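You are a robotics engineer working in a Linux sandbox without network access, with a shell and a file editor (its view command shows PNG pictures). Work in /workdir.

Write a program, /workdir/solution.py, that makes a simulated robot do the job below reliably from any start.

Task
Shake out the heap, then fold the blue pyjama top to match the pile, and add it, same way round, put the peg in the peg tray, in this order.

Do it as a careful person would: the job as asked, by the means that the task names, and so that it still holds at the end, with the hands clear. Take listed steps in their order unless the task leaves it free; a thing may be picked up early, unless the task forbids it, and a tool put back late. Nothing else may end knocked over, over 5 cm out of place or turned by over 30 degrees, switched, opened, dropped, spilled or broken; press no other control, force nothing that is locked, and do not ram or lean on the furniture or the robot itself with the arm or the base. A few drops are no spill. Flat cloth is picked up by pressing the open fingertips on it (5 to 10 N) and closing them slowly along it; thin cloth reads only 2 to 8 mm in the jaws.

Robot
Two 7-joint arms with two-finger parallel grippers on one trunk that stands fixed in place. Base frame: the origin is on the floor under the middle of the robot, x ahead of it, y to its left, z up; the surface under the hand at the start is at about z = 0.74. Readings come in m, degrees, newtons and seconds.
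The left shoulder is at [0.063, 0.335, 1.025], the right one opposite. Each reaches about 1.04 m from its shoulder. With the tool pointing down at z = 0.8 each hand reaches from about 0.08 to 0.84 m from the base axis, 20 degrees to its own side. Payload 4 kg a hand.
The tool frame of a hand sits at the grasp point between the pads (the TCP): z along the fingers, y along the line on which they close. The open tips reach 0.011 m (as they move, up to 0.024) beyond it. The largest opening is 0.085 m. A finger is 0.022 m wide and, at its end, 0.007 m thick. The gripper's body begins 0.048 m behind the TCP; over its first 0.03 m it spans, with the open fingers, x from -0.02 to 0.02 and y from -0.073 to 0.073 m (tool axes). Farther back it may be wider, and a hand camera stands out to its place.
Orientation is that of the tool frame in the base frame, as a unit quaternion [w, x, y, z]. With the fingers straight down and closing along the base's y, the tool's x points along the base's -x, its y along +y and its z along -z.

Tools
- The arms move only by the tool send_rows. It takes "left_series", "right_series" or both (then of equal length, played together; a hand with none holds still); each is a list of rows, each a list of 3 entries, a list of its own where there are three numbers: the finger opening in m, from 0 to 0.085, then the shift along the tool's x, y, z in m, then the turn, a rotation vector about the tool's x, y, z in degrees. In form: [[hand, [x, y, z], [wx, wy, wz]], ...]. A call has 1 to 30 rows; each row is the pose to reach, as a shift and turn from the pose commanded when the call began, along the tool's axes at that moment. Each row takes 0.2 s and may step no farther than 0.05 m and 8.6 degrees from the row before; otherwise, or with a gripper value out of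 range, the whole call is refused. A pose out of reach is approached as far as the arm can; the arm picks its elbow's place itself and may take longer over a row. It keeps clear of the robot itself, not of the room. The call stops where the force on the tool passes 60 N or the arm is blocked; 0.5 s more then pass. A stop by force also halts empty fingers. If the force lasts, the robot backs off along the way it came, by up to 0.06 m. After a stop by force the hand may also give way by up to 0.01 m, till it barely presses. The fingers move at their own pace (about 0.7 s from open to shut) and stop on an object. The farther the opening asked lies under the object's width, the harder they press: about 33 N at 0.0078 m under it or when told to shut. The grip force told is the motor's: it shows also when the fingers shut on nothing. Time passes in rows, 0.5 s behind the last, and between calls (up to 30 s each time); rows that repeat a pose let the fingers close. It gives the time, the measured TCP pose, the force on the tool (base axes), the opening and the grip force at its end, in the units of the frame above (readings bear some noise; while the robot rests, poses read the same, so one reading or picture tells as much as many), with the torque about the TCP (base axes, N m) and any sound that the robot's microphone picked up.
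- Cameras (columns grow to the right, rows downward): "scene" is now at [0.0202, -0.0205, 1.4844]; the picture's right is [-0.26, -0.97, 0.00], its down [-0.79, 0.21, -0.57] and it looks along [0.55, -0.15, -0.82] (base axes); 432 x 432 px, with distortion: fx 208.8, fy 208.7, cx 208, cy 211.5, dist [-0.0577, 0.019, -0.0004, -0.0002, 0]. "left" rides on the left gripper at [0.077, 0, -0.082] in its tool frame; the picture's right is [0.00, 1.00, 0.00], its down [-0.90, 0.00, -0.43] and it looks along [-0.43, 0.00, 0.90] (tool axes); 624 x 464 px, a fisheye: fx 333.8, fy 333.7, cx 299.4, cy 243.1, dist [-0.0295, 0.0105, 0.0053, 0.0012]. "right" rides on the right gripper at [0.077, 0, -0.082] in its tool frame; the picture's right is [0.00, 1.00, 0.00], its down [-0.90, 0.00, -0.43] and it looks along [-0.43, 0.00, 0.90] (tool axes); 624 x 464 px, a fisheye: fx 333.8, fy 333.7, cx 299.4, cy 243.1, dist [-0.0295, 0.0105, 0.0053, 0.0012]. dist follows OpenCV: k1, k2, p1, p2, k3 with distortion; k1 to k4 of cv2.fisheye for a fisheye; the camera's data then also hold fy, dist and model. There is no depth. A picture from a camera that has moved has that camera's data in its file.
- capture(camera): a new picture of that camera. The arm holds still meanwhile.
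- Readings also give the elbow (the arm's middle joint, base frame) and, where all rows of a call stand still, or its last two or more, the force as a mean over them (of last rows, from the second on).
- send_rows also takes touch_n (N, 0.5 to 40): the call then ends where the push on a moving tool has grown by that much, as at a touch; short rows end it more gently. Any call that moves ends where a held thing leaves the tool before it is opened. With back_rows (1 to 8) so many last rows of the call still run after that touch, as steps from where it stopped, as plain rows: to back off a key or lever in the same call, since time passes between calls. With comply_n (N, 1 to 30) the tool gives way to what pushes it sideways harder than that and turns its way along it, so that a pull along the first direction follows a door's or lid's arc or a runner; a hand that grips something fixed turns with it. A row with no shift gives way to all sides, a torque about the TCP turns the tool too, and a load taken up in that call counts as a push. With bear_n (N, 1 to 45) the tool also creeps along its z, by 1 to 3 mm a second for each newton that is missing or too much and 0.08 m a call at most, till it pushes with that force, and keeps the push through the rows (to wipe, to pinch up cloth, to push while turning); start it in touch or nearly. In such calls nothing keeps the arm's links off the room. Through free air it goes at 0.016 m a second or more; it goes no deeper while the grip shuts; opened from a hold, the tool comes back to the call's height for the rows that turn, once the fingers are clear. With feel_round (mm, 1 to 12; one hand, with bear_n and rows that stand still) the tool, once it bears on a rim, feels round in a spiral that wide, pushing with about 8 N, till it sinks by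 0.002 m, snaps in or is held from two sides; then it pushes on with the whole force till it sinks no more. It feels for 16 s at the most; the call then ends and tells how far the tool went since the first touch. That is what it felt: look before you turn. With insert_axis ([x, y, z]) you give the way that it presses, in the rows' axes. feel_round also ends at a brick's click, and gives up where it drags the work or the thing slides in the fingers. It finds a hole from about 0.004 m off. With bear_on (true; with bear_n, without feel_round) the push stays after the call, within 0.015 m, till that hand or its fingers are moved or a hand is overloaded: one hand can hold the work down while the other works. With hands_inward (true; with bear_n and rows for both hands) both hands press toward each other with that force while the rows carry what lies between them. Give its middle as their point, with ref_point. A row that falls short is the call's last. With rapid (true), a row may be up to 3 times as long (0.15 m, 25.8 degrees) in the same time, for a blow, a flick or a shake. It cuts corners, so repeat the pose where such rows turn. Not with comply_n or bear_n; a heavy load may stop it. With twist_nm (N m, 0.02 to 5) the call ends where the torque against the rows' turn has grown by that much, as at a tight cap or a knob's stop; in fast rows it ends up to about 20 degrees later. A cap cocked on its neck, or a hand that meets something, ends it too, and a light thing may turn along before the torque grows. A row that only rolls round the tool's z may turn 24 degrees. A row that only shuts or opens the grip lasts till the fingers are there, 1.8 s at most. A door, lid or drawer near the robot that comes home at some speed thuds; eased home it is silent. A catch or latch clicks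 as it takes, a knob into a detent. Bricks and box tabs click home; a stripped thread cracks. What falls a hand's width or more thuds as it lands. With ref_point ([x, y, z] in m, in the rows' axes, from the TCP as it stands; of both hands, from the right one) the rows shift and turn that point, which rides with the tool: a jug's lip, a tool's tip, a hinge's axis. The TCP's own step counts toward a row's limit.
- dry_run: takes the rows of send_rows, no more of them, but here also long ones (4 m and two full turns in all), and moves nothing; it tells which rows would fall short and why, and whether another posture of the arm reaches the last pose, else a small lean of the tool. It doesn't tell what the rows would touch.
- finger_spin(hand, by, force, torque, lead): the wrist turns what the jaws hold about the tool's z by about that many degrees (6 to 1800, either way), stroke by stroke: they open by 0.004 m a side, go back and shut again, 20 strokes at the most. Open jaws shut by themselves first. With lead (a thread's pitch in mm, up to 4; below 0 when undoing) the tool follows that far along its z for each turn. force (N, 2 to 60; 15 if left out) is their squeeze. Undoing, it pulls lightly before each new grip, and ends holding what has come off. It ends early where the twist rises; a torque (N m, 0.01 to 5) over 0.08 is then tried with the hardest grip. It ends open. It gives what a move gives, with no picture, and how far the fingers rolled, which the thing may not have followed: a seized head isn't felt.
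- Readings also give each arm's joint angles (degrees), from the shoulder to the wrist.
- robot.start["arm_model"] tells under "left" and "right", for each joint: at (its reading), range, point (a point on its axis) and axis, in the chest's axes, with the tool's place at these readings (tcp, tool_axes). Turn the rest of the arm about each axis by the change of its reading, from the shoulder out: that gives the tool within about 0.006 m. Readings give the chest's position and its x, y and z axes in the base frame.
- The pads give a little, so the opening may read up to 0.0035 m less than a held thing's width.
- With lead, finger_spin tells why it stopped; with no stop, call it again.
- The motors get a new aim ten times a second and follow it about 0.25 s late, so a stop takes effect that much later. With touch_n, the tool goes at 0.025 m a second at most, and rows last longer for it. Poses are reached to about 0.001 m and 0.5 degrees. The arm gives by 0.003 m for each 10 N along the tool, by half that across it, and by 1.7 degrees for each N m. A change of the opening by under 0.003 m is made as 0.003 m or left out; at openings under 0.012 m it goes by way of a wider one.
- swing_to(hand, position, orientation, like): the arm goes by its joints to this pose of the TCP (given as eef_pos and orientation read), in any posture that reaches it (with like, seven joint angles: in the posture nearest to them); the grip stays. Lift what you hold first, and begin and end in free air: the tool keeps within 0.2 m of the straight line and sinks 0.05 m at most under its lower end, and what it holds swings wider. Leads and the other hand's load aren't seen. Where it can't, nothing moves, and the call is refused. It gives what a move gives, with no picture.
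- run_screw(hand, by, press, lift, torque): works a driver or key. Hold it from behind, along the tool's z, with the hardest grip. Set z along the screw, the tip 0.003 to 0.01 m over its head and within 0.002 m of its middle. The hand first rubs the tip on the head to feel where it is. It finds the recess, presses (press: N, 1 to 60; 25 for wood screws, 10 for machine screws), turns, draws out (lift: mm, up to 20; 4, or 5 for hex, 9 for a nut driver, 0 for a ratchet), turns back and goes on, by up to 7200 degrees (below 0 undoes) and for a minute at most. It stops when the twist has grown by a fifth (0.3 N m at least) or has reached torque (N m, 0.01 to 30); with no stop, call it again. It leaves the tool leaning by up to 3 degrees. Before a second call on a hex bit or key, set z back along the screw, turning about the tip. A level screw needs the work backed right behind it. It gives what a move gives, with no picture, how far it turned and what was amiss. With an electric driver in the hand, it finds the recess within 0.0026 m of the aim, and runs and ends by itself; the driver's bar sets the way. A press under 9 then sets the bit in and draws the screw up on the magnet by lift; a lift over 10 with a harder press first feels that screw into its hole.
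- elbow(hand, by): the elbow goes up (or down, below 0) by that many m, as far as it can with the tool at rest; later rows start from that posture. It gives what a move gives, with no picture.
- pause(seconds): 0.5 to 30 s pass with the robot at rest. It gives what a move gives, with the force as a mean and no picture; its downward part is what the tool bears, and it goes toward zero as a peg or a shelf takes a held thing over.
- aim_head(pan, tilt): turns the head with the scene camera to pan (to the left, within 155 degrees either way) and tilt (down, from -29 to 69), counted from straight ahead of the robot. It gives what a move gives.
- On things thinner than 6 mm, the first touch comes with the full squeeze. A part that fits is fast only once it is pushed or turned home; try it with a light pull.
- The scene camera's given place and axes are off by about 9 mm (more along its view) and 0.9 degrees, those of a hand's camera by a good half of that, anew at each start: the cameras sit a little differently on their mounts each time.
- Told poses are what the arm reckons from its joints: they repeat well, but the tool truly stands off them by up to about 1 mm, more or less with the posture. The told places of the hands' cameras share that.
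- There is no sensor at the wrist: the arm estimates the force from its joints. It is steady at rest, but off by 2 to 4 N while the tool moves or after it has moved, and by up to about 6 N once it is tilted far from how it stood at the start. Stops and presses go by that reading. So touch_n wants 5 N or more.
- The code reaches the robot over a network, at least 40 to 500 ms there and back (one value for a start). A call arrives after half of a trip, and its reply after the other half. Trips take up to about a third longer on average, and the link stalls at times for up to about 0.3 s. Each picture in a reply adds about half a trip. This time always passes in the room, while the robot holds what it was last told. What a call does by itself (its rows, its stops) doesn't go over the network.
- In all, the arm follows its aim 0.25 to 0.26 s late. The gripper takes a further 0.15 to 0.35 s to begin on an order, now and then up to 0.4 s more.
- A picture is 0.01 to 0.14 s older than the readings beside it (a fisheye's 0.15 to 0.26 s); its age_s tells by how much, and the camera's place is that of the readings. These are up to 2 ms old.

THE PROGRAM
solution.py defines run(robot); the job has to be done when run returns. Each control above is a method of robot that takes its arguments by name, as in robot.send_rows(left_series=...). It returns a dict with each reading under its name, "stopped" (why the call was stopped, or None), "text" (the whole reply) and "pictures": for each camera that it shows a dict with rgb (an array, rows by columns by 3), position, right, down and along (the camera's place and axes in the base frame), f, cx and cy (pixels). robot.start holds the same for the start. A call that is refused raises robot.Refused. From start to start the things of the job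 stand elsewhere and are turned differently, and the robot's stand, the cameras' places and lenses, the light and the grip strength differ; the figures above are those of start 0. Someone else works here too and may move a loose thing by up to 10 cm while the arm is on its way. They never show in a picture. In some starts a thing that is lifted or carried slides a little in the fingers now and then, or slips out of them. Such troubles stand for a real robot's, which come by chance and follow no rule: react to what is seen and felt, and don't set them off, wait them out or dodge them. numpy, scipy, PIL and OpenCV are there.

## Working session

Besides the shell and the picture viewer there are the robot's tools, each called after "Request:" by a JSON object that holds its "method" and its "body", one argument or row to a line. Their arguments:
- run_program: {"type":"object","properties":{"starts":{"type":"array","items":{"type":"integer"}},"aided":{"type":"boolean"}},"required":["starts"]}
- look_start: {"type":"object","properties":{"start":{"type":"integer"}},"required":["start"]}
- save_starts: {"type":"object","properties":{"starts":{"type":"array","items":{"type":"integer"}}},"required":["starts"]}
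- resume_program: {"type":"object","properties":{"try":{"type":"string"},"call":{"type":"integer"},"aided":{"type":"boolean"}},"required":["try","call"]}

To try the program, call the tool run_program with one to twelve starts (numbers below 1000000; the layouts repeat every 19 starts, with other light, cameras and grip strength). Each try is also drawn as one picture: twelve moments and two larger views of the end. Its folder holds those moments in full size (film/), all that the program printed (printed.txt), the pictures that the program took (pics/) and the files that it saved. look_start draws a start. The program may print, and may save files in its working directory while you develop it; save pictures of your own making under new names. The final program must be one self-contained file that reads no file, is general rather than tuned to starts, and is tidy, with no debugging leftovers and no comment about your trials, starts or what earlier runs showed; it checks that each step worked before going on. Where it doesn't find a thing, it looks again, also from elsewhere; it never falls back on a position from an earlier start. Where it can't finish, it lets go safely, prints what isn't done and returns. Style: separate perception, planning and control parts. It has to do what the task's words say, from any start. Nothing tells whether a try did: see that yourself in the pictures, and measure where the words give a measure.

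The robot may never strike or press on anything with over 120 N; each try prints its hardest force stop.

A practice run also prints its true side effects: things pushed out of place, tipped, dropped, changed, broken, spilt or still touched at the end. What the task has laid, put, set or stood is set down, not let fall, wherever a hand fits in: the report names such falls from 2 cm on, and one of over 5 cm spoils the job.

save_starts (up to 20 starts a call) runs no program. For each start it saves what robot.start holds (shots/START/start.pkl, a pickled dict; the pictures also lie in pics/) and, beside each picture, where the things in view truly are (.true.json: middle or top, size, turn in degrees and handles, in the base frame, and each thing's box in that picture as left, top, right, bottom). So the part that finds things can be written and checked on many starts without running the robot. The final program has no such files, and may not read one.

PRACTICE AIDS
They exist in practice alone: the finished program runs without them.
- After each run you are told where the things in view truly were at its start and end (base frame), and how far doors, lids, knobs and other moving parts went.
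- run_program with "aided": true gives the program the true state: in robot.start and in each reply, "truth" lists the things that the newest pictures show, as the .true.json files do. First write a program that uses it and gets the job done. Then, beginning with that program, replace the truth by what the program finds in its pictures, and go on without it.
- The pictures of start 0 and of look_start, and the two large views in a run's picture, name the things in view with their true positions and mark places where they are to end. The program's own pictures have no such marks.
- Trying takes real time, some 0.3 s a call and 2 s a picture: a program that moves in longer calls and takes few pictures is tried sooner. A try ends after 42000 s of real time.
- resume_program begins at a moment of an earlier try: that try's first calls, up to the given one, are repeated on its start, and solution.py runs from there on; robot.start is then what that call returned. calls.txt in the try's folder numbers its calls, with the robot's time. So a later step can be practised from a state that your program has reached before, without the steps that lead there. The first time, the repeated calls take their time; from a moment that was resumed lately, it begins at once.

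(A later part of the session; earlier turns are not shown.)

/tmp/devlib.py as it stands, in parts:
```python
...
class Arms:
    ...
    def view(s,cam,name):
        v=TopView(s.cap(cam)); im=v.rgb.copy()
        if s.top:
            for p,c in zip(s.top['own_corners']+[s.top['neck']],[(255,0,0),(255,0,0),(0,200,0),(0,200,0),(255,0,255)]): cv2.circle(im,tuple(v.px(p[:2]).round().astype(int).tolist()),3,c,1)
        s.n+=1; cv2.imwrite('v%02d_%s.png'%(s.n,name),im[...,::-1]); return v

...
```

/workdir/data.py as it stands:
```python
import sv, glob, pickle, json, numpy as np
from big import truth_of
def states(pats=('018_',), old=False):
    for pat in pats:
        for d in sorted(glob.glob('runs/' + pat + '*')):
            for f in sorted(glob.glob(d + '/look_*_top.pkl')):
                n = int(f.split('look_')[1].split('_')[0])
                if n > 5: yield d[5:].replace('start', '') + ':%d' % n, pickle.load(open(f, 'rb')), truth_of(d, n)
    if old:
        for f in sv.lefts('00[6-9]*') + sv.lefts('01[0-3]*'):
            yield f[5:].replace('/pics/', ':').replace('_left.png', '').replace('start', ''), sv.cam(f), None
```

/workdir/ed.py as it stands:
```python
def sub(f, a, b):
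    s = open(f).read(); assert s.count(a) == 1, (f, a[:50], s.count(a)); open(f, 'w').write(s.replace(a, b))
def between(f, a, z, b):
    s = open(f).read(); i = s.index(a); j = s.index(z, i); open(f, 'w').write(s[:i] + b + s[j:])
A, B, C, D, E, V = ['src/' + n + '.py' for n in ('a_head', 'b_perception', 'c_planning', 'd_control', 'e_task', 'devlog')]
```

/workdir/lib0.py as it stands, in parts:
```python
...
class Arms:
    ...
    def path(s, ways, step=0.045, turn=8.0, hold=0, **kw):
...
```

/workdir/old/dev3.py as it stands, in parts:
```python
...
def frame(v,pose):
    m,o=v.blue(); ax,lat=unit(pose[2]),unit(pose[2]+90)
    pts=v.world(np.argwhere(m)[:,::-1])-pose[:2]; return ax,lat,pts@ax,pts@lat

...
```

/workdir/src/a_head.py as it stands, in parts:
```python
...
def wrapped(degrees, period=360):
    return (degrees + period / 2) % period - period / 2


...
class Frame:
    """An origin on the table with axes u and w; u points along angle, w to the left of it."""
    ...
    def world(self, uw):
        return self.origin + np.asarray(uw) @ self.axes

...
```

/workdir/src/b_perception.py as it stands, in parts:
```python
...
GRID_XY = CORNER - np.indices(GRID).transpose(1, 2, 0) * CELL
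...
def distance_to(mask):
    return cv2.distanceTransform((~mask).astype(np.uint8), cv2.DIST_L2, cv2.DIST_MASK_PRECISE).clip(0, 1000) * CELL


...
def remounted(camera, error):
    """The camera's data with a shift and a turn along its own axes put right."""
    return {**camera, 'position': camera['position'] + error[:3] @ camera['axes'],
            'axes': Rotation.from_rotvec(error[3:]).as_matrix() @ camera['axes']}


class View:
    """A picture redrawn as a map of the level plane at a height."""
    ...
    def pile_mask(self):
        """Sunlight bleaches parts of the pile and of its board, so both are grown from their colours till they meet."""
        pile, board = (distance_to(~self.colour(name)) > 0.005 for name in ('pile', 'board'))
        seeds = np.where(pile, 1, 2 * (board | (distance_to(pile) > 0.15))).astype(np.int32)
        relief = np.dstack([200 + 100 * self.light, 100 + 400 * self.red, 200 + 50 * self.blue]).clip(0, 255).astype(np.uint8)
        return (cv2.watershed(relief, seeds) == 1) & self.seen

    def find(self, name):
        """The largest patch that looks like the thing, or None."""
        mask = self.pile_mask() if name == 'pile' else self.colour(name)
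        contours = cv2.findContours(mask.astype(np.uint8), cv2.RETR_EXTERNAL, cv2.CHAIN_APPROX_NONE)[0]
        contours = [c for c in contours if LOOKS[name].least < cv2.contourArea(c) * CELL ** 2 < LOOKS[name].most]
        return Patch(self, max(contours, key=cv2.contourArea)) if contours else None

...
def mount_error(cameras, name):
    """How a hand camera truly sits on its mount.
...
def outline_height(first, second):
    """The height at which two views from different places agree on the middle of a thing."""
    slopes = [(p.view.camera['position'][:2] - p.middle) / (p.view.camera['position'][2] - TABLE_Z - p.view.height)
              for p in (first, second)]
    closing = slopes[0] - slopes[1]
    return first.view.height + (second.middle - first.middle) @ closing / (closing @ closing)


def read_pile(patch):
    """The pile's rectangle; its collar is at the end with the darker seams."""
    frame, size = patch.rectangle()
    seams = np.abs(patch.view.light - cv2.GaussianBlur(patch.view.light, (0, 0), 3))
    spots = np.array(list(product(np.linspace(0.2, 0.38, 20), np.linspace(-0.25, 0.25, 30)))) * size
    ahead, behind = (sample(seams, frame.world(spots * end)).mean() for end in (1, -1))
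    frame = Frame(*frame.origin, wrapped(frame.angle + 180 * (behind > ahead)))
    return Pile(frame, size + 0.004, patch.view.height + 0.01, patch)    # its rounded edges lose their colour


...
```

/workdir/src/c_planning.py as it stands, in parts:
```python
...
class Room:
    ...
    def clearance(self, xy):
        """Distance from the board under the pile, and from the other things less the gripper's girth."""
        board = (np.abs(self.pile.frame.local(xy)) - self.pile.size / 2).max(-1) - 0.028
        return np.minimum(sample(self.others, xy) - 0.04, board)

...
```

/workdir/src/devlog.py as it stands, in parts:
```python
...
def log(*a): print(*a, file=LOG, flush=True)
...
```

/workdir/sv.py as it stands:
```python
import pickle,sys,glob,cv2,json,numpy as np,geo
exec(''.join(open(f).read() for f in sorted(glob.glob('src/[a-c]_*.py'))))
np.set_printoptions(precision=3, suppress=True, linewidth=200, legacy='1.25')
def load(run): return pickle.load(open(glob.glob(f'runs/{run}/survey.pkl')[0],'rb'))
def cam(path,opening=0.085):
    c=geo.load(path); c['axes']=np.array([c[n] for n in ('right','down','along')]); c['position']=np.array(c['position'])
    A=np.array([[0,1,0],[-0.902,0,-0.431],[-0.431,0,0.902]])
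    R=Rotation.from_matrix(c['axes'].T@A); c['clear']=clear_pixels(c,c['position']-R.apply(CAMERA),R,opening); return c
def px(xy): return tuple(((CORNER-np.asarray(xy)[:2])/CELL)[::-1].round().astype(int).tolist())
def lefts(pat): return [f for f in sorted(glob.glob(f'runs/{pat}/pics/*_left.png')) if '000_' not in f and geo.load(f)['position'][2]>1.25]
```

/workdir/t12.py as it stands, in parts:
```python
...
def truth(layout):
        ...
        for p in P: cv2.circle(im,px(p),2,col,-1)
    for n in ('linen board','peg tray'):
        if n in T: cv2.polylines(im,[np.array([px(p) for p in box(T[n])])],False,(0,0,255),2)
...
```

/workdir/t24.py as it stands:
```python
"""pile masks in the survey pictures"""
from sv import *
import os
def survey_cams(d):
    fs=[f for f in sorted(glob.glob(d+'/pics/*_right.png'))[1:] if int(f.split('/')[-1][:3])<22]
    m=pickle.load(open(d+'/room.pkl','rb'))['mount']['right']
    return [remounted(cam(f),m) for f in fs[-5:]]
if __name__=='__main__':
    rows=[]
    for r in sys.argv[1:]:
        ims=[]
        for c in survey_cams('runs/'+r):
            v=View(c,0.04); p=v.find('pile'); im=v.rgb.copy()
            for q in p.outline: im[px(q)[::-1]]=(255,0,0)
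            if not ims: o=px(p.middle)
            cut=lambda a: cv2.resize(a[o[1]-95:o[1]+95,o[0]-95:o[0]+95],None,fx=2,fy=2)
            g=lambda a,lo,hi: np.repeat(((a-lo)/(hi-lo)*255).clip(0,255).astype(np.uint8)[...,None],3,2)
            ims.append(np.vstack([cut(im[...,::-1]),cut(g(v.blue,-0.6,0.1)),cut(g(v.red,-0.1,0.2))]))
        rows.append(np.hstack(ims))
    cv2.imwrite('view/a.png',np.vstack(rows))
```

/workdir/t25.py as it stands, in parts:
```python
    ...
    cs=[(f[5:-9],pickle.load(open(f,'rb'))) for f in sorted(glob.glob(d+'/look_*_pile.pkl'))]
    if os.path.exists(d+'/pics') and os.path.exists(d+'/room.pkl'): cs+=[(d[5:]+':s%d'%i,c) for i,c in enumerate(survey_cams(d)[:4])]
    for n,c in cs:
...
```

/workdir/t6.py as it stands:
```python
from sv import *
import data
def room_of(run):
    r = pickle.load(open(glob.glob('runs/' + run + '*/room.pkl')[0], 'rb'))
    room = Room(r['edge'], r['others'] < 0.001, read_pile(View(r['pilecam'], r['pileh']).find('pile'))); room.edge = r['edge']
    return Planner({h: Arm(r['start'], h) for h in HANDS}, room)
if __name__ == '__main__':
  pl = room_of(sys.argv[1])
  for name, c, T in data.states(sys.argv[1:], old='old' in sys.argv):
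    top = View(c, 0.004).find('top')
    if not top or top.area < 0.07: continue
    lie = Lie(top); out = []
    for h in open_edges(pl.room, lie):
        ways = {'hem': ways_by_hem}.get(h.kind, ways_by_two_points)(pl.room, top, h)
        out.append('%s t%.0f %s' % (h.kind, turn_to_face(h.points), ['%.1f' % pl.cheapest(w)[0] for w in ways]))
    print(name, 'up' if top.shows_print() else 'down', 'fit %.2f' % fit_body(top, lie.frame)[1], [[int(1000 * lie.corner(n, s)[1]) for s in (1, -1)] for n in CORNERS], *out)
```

View /workdir/view/a.png

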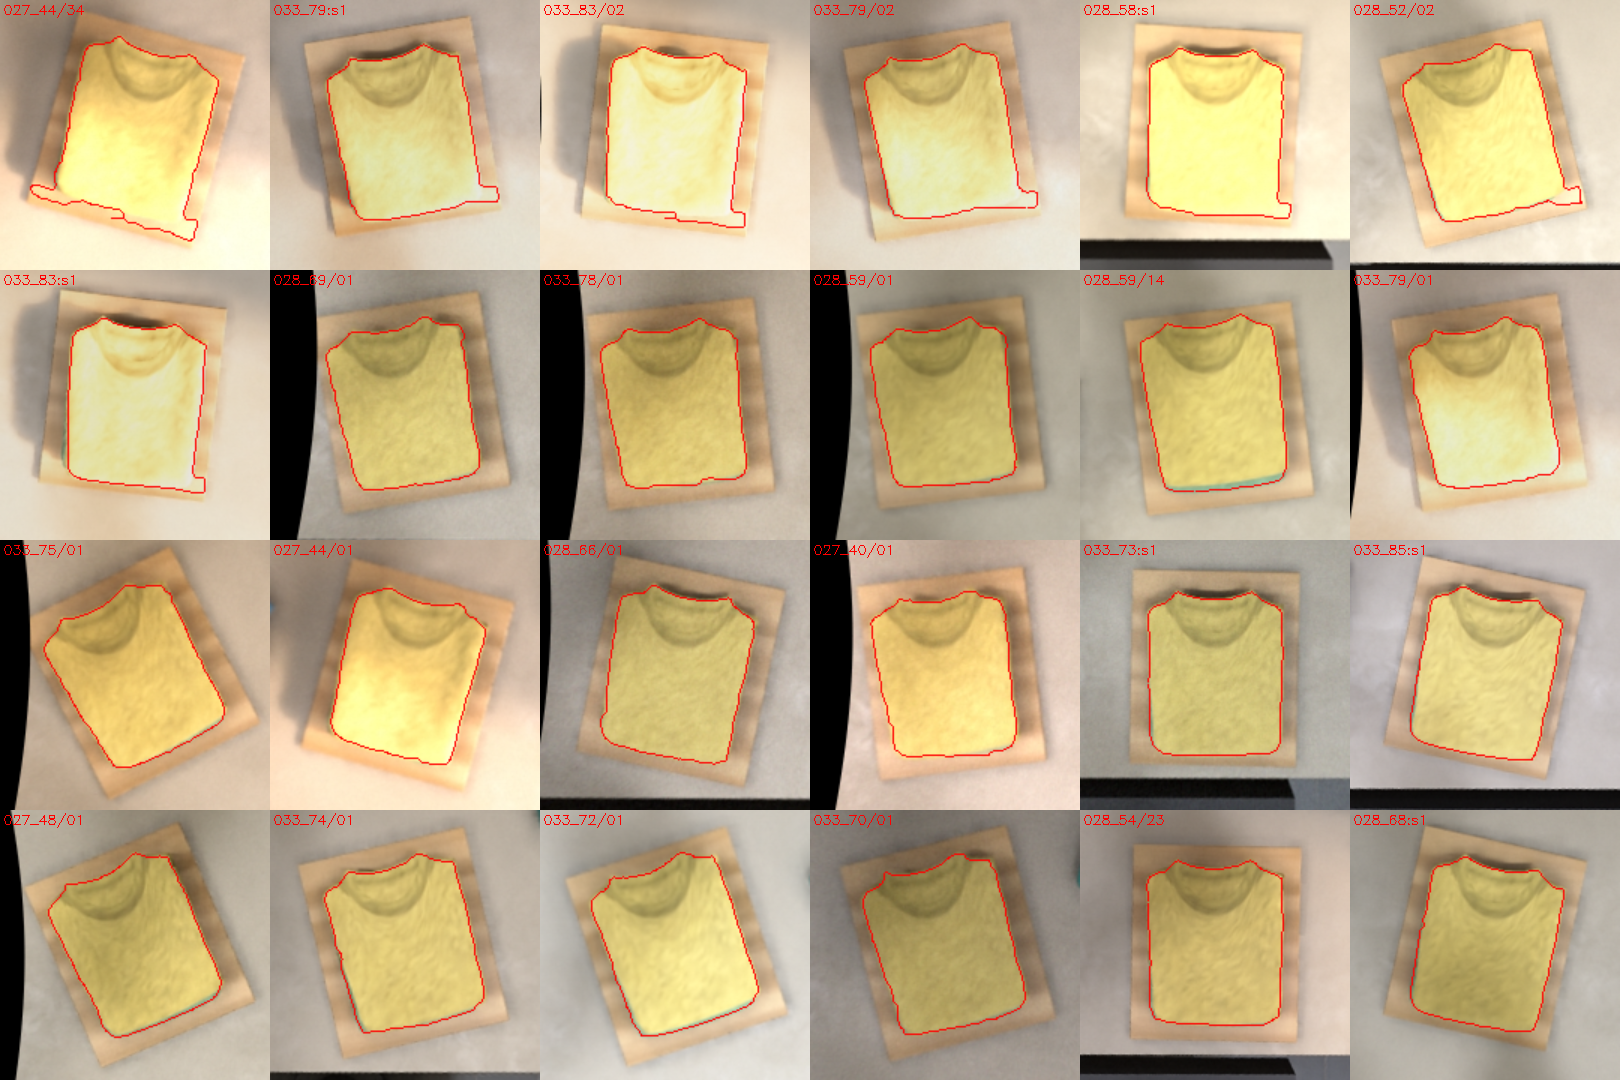

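```bash
cd /workdir && python3 - <<'E'
from ed import *
sub(B, """        return (cv2.watershed(relief, seeds) == 1) & self.seen
""", """        pile = (cv2.watershed(relief, seeds) == 1) & self.seen
        return pile & (distance_to(distance_to(~pile) > 0.03) < 0.037)
""")
E
python3 t25.py; cat > t26.py <<'E'
"""pile height from the survey pictures"""
from t24 import *
import t12
for d in sorted(glob.glob('runs/0*')):
    if not (os.path.exists(d+'/pics') and os.path.exists(d+'/room.pkl')): continue
    fs=[f for f in sorted(glob.glob(d+'/pics/*_right.png'))[1:] if int(f.split('/')[-1][:3])<22][-5:]
    cs=[cam(f) for f in fs]; e=mount_error(cs[:4],'pile'); cs=[remounted(c,e) for c in cs]
    ps=[View(c,0.04).find('pile') for c in cs]; h=outline_height(*ps[:2]); p=read_pile(View(cs[4],h).find('pile'))
    b=t12.truth(int(d.split('start')[1])%19)['linen board']
    # texture stereo
    best=[]
    for H in np.arange(0.03,0.07,0.002):
        a,c=(View(x,H) for x in cs[:2]); m=p.patch.distance<-0.012
        f=lambda v:(lambda g:(cv2.GaussianBlur(g,(0,0),1)-cv2.GaussianBlur(g,(0,0),4))[m])(np.log(v.rgb[...,2].astype(np.float32)+4))
        best.append((np.corrcoef(f(a),f(c))[0,1],H))
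    print(d[5:],'h %.3f'%p.height,p.size,'off',((p.frame.origin-b['centre'][:2])*1000).round(),'%.1f'%wrapped(p.frame.angle-b['yaw'],90),'stereo %.2f %.3f'%max(best), e)
E
python3 t26.py
```

```text
217 [[0.217 0.218 0.223 0.228 0.241]
 [0.178 0.179 0.182 0.187 0.188]] [0.879 0.892 0.917 0.926 0.929]
028_start52 h 0.046 [0.233 0.188] off [-2. -2.] 1.1 stereo 0.86 0.044 [-0.006  0.    -0.003  0.001  0.004  0.004]
028_start54 h 0.047 [0.227 0.188] off [-2. -1.] 1.0 stereo 0.87 0.046 [ 0.001  0.004 -0.002  0.005  0.     0.001]
028_start55 h 0.045 [0.231 0.189] off [ 0. -2.] 1.1 stereo 0.85 0.044 [ 0.005 -0.001 -0.011 -0.004 -0.005 -0.005]
028_start56 h 0.044 [0.229 0.187] off [ 0. -4.] 2.3 stereo 0.86 0.042 [ 0.005  0.003  0.013  0.004 -0.007 -0.006]
028_start58 h 0.048 [0.227 0.188] off [ 0. -1.] 0.9 stereo 0.89 0.044 [ 0.002  0.001 -0.     0.003 -0.001 -0.005]
028_start59 h 0.046 [0.231 0.189] off [-5. -1.] 1.3 stereo 0.87 0.044 [-0.001  0.007 -0.01  -0.002 -0.004 -0.003]
028_start61 h 0.044 [0.228 0.188] off [-1. -2.] 2.2 stereo 0.82 0.042 [-0.003 -0.001 -0.001 -0.001  0.     0.003]
028_start62 h 0.045 [0.23  0.189] off [-2. -3.] 2.1 stereo 0.88 0.044 [ 0.004 -0.    -0.002  0.001 -0.007  0.004]
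028_start63 h 0.045 [0.228 0.188] off [-1. -1.] 1.0 stereo 0.82 0.042 [ 0.001 -0.004 -0.007  0.005  0.002 -0.012]
028_start66 h 0.048 [0.227 0.187] off [-2. -1.] 1.8 stereo 0.81 0.044 [-0.002 -0.005  0.012 -0.003  0.002  0.   ]
028_start68 h 0.047 [0.227 0.187] off [-2. -2.] 1.3 stereo 0.86 0.044 [ 0.006  0.002 -0.005 -0.006 -0.003 -0.004]
028_start69 h 0.047 [0.23 0.19] off [-2. -1.] 1.2 stereo 0.83 0.046 [ 0.005  0.007 -0.    -0.    -0.002  0.008]
033_start70 h 0.048 [0.229 0.189] off [-1. -1.] 1.9 stereo 0.84 0.046 [ 0.002  0.007  0.006 -0.002 -0.008  0.002]
033_start71 h 0.046 [0.23  0.188] off [-1. -2.] 1.5 stereo 0.87 0.044 [-0.002  0.001 -0.003  0.003  0.001  0.   ]
033_start72 h 0.047 [0.228 0.187] off [ 1. -0.] 1.0 stereo 0.88 0.046 [ 0.001 -0.001 -0.002 -0.003 -0.002  0.005]
033_start73 h 0.046 [0.229 0.188] off [-1. -1.] 1.5 stereo 0.83 0.044 [ 0.     0.002 -0.008  0.001  0.001 -0.003]
033_start74 h 0.047 [0.229 0.187] off [-3. -2.] 1.9 stereo 0.87 0.044 [-0.002  0.005  0.004  0.002 -0.001  0.002]
033_start75 h 0.051 [0.23  0.189] off [-1. -1.] 1.8 stereo 0.88 0.050 [-0.005  0.003 -0.006  0.003 -0.002  0.002]
033_start76 h 0.045 [0.232 0.19 ] off [-1. -3.] 1.5 stereo 0.84 0.042 [-0.001  0.001 -0.01  -0.     0.001 -0.001]
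033_start78 h 0.048 [0.23  0.189] off [-4. -3.] 1.0 stereo 0.80 0.046 [-0.001  0.004 -0.008  0.    -0.004  0.006]
033_start79 h 0.051 [0.238 0.187] off [-8. -4.] 2.4 stereo 0.88 0.048 [ 0.004  0.001 -0.009 -0.001  0.     0.005]
033_start83 h 0.046 [0.234 0.187] off [-2. -1.] 2.3 stereo 0.90 0.040 [ 0.005  0.002 -0.    -0.001  0.002  0.006]
033_start85 h 0.047 [0.227 0.186] off [-1. -2.] 1.7 stereo 0.89 0.044 [ 0.002 -0.001  0.004 -0.002 -0.001 -0.005]
033_start88 h 0.044 [0.23  0.188] off [-1. -1.] 1.6 stereo 0.86 0.042 [-0.001  0.004  0.004  0.003  0.001 -0.001]
```

```bash
cd /workdir && python3 - <<'E'
from ed import *
sub(B, "patch.view.height + 0.01, patch)    # its rounded edges lose their colour", "patch.view.height + 0.012, patch)    # its edges are rounded")
E
grep -n "ends (after call.*t=293" -A 32 runs/033_start78/log.txt | cut -c1-520; cat runs/033_start78/printed.txt; python3 looks.py 033_start78 7 12
```

```text
123:=== ends (after call 87, t=293)
124-   route left [[0.278, 0.147, 0.748], [0.304, 0.172, 0.93], [0.393, 0.273, 1.12], [0.528, 0.299, 1.241], [0.534, 0.346, 1.241], [0.782, 0.311, 1.134], [0.604, 0.336, 0.97], [0.342, 0.413, 0.753]] tilts [0, 0, 0, 0, 11, 11, 32, 0, 2, 0]
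125-   route right [[0.69, 0.07, 0.75], [0.667, 0.045, 0.933], [0.593, -0.056, 1.122], [0.474, -0.082, 1.24], [0.468, -0.129, 1.24], [0.715, -0.164, 1.13], [0.537, -0.139, 0.972], [0.275, -0.062, 0.755]] tilts [19, 11, 16, 17, 16, 14, 27, 11, 11, 11]
126-#88 rows1 3s t=297.7 | L p[0.523,0.189,1.23] f[-0.6,0.4,0.8] w0.0324 q[4,9,-12,67,-4,82,77] | R p[0.436,-0.46,1.146] f[-2.7,-1.0,-0.6] w0.0331 q[-42,9,-14,81,-12,87,119]
127-#89 swing_to 7s t=307.0 | L p[0.523,0.189,1.23] f[-1.3,0.0,1.3] w0.0328 q[4,9,-12,67,-4,82,77] | R p[0.681,0.069,0.944] f[-1.6,-1.0,-0.5] w0.0331 q[38,53,5,45,6,65,-48]
128-#90 swing_to 4s t=311.6 | L p[0.278,0.147,0.942] f[0.1,-0.3,0.2] w0.0328 q[40,5,0,123,0,52,1] | R p[0.681,0.069,0.944] f[-1.9,-2.0,-0.5] w0.0331 q[38,53,5,45,6,65,-48]
129-#91 rows6 8s t=313.6 | L p[0.278,0.148,0.772] f[0.0,-1.1,0.9] w0.0328 q[40,30,0,136,0,14,0] | R p[0.686,0.072,0.774] f[-2.5,-0.9,-1.7] w0.0331 q[38,70,5,36,4,66,-49]
130-#92 rows6 bear_n 171s t=321.7 | L p[0.279,0.148,0.769] f[0.4,-0.5,7.3] w0.0076 q[41,31,1,136,1,13,0] | R p[0.69,0.073,0.767] f[-2.7,-0.7,6.3] w0.0076 q[37,71,5,36,4,64,-48]
131-#93 rows5 32s t=323.4 | L p[0.303,0.172,0.954] f[-0.6,-0.5,0.1] w0.0036 q[30,4,-3,121,0,55,16] | R p[0.661,0.045,0.952] f[-1.7,-1.6,-0.6] w0.0043 q[39,51,8,47,4,69,-56]
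132-#94 rows12 67s t=327.2 | L p[0.524,0.296,1.265] f[-0.8,-0.6,1.0] w0.0032 q[7,16,6,47,-2,104,125] | R p[0.467,-0.081,1.263] f[-0.9,-0.5,-1.3] w0.0043 q[52,17,24,49,2,102,-129]
133-#95 rows10 touch_n 49s t=329.9 | L p[0.529,0.345,1.264] f[-0.5,-4.0,-0.6] w0.0032 q[3,17,10,46,-4,105,133] | R p[0.461,-0.127,1.264] f[-0.9,3.6,-0.1] w0.0043 q[50,15,25,51,4,104,-125]
134-#96 rows8 rapid 61s t=333.4 | L p[0.529,0.345,1.264] f[-0.8,-3.7,0.4] w0.0032 q[2,17,7,46,-3,105,132] | R p[0.461,-0.127,1.263] f[-2.3,2.1,0.4] w0.0043 q[49,15,23,51,4,104,-125]
135-#97 rows20 97s t=338.0 | L p[0.406,0.397,0.852] f[-1.2,-3.1,1.9] w0.0032 q[-9,22,5,121,-6,36,147] | R p[0.328,-0.07,0.822] f[-0.8,0.2,0.7] w0.0043 q[64,35,21,110,-6,47,-139] | stops so far: 1,the hardest at 82 N | stopped in row 20 (left hand): the force on the tool passed its limit at 82 N (the readings are from after the stop); the commanded pose is now the measured one | STOPPED
136-FAILED: the hands were stopped with their load
137-=== let_go (after call 97, t=338)
138-#98 rows16 74s t=342.0 | L p[0.378,0.271,0.792] f[0.1,0.0,0.6] w0.0032 q[12,29,3,128,-3,23,121] | R p[0.33,-0.013,0.794] f[-1.6,-0.8,0.7] w0.0043 q[61,36,16,112,-16,34,-132] | stops so far: 1,the hardest at 82 N
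139-#99 rows1 23s t=343.5 | L p[0.378,0.271,0.792] f[0.0,0.0,0.7] w0.0400 q[12,29,3,128,-3,23,121] | R p[0.33,-0.013,0.794] f[-1.6,-0.6,0.2] w0.0403 q[61,36,16,112,-16,35,-132] | stops so far: 1,the hardest at 82 N
140-#100 rows4 9s t=344.9 | L p[0.379,0.271,0.934] f[-0.9,0.3,0.4] w0.0400 q[12,11,2,118,0,52,119] | R p[0.33,-0.013,0.794] f[-1.8,-0.6,0.0] w0.0403 q[61,36,16,112,-16,35,-132] | stops so far: 1,the hardest at 82 N
141-#101 rows4 4s t=346.6 | L p[0.379,0.27,0.934] f[-1.0,0.7,0.3] w0.0400 q[12,11,2,117,0,52,119] | R p[0.33,-0.013,0.934] f[-1.3,-2.0,-0.6] w0.0403 q[66,22,22,102,-9,58,-138] | stops so far: 1,the hardest at 82 N
142-#102 swing_to 11s t=360.3 | L p[0.379,0.27,0.934] f[-0.6,-1.1,0.9] w0.0400 q[12,11,2,117,0,52,119] | R p[0.436,-0.459,1.146] f[-1.2,-0.5,-1.9] w0.0403 q[-42,9,-14,81,-12,87,119] | stops so far: 1,the hardest at 82 N
143-#103 swing_to 3s t=364.1 | L p[0.523,0.19,1.23] f[0.1,1.0,0.2] w0.0400 q[3,9,-12,67,-4,82,77] | R p[0.436,-0.459,1.146] f[-1.1,-0.3,-0.7] w0.0403 q[-42,9,-14,81,-12,87,119] | stops so far: 1,the hardest at 82 N
144-#104 rows1 2s t=366.0 | L p[0.523,0.19,1.23] f[0.1,0.8,0.4] w0.0850 q[3,9,-12,67,-4,82,77] | R p[0.436,-0.459,1.146] f[-1.2,-0.3,-0.7] w0.0403 q[-42,9,-14,81,-12,87,119] | stops so far: 1,the hardest at 82 N
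145-#105 cap left {"top_z": 0.783, "own_corners": [[0.321, -0.017, 0.742], [0.466, 0.041, 0.741], [0.344, 0.248, 0.75], [0.594, 0.008, 0.747]], "lies_open": 0.44, "neck": [0.523, 0.258, 0.744]}
146-LOOK 9 top mid [0.464 0.129] area 0.0634 whole True rect [0.327 0.294] 92.5 print False
147-   fit [0.387 0.123] 14.1 fit 0.00
148-   plan ['left'] cost 0.00
149-   plan ['right'] cost 0.00
150-=== tip (after call 105, t=366)
151-   route left [[0.57, 0.016, 0.752], [0.544, 0.045, 1.01], [0.481, 0.111, 1.312], [0.759, 0.072, 1.204], [0.6, 0.094, 0.99], [0.283, 0.139, 0.755]] tilts [0, 0, 0, 26, 42, 0, 2, 0]
152-#106 rows1 2s t=369.3 | L p[0.523,0.19,1.23] f[0.0,1.0,0.1] w0.0324 q[3,9,-12,67,-4,82,77] | R p[0.436,-0.459,1.146] f[-1.2,-0.1,-0.9] w0.0403 q[-42,9,-14,81,-12,87,119] | stops so far: 1,the hardest at 82 N
153-#107 swing_to 2s t=371.9 | L p[0.57,0.016,0.946] f[-0.2,-1.0,0.7] w0.0328 q[31,44,-1,59,1,77,107] | R p[0.436,-0.459,1.146] f[-1.0,-0.6,-0.7] w0.0403 q[-42,9,-14,81,-12,87,119] | stops so far: 1,the hardest at 82 N
154-#108 rows6 5s t=373.8 | L p[0.57,0.016,0.777] f[-0.6,-0.1,0.0] w0.0328 q[31,55,-1,71,1,55,107] | R p[0.436,-0.459,1.146] f[-1.1,0.0,-0.7] w0.0403 q[-42,9,-14,81,-12,87,119] | stops so far: 1,the hardest at 82 N
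155-#109 rows6 bear_n 59s t=377.4 | L p[0.571,0.015,0.766] f[-1.3,-0.7,7.3] w0.0025 q[31,56,-2,71,1,53,107] | R p[0.436,-0.459,1.146] f[-1.1,0.2,-0.6] w0.0403 q[-42,9,-14,81,-12,87,119] | stops so far: 1,the hardest at 82 N
6 (800, 1590, 3)
```

View /workdir/view/a.png

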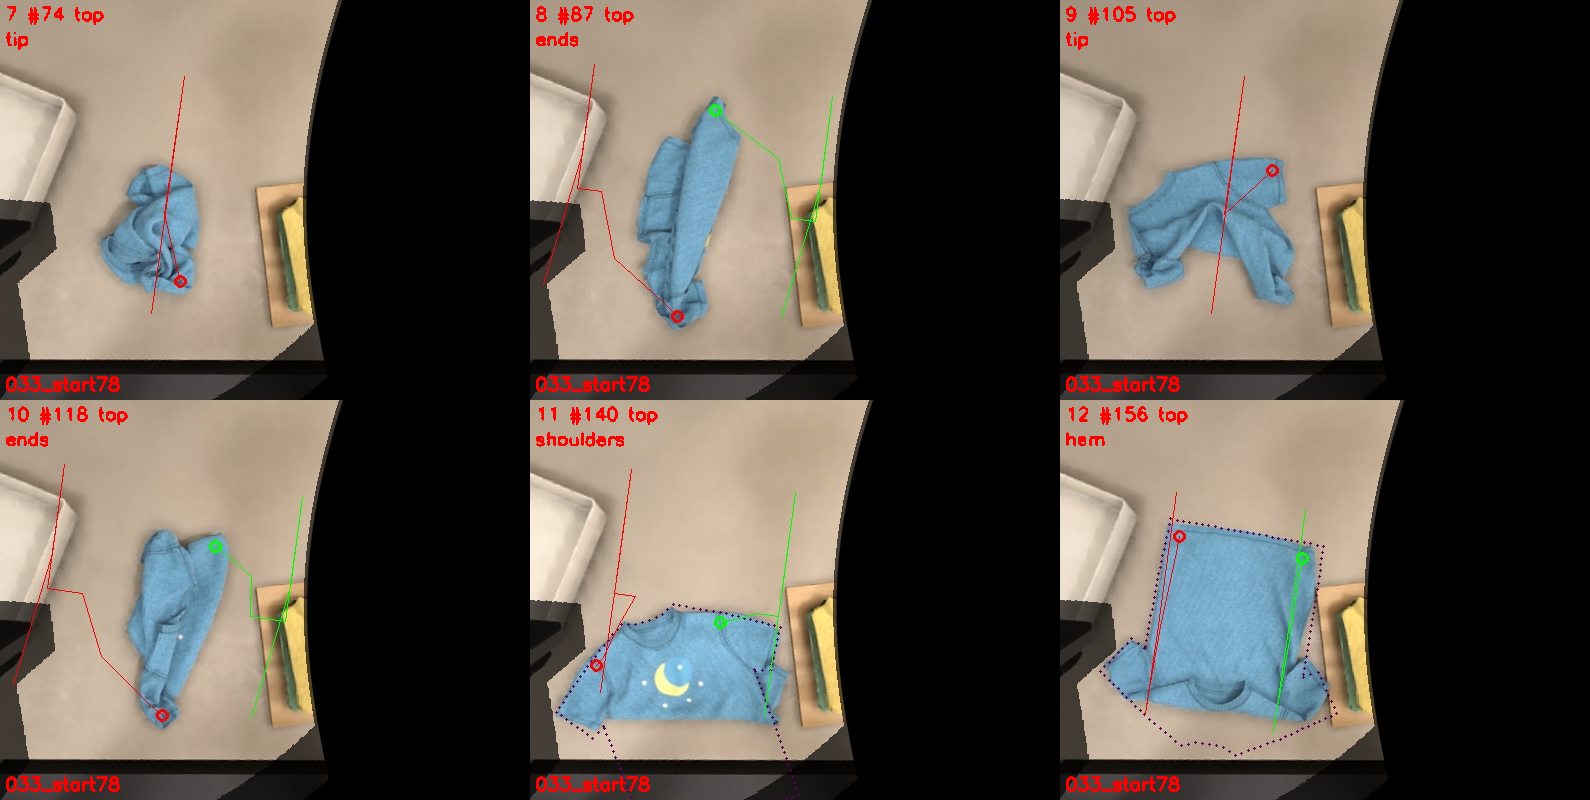

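```bash
cd /workdir && cat t12.py | head -40; cat > t27.py <<'E'
"""room maps against the true tub"""
from sv import *
import t6,t12,os
ims=[]
for d in sorted(glob.glob('runs/'+sys.argv[1]+'*')):
    if not os.path.exists(d+'/room.pkl'): continue
    pl=t6.room_of(d[5:]); room=pl.room; T=t12.truth(int(d.split('start')[1])%19)
    im=View(pickle.load(open(d+'/look_03_top.pkl','rb')),0).rgb.copy()
    im[room.others<0.001]=(255,0,0)
    for n,t in T.items():
        if 'tub' in n or 'basket' in n:
            fr=Frame(*t['centre'][:2],t['yaw']); c=fr.world(np.array([(1,1),(1,-1),(-1,-1),(-1,1)])*np.array(t['size'][:2])/2)
            cv2.polylines(im,[np.array([px(q) for q in c])],True,(0,0,255),1)
    im[np.abs(room.clearance(GRID_XY)-0.04)<0.001]=(0,160,0)
    cv2.line(im,px(room.lane.origin),px(room.lane.world((room.depth,0))),(0,0,0),1)
    im=np.ascontiguousarray(im[60:480,:520,::-1]); cv2.putText(im,d[5:],(5,20),0,0.6,(0,0,255),2); ims.append(im)
while len(ims)%4: ims.append(ims[0]*0)
cv2.imwrite('view/a.png',np.vstack([np.hstack(ims[i:i+4]) for i in range(0,len(ims),4)]))
E
python3 t27.py 033
```

```text
"""rooms: mapped outlines and lanes per layout"""
from sv import *
import os,re
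def truth(layout):
    T={}
    for f in glob.glob(f'shots/{layout}/pics/*.true.json'):
        j=json.load(open(f))
        for v in j.values():
            if isinstance(v,list):
                for t in v:
                    if 'centre' in t: T[t['name']]=t
    return T
def box(t):
    f=Frame(*t['centre'][:2],t['yaw']); s=np.array(t['size'][:2])/2
    return f.world(s*[(1,1),(1,-1),(-1,-1),(-1,1),(1,1)])
RUNS={}
for d in sorted(glob.glob('runs/*/room.pkl')):
    run=d.split('/')[1]
    if glob.glob(f"runs/{run}/pics/*_left.png"): RUNS[int(run.split('start')[1])%19]=run
def fresh_room(run, h=0.0, which=(0,3)):
    r=pickle.load(open(f'runs/{run}/room.pkl','rb'))
    fs=[f for f in sorted(glob.glob(f'runs/{run}/pics/*_left.png')) if '000_' not in f]
    cs=[cam(f) for f in fs[:9]]
    i=[k for k,c in enumerate(cs) if abs(c['position'][2]-1.29)<0.012][0]
    cs=[remounted(c,r['mount']['left']) for c in cs[i:i+4]]
    pile=read_pile(View(r['pilecam'], r['pileh']).find('pile'))
    room=Room(r['edge'],np.any([View(cs[k],h).sharp_outlines() for k in which],0),pile); room.edge=r['edge']
    return Planner({h: Arm(r['start'], h) for h in HANDS}, room)
if __name__=='__main__':
  ims=[]
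  cut = np.vstack([spaced(line, 0.01) * (1, side) for line in CUT.values() for side in (1, -1)])
  for L in sorted(RUNS):
    T=truth(L); im=np.full((*GRID,3),255,np.uint8)
    room=fresh_room(RUNS[L]).room; im[room.others<0.001]=(0,0,0)
    cv2.line(im,px((room.edge,0.7)),px((room.edge,-0.7)),(0,150,0),1)
    cl=[]
    for hem,col in ((0.46,(255,0,0)),(room.depth+0.03,(255,160,0))):
        P=room.lane.world((hem,0)-cut); cl.append((sample(room.others,P).min(),sample(room.pile.patch.distance,P).min(),P[:,0].min()-room.edge))
        for p in P: cv2.circle(im,px(p),2,col,-1)
    for n in ('linen board','peg tray'):
```

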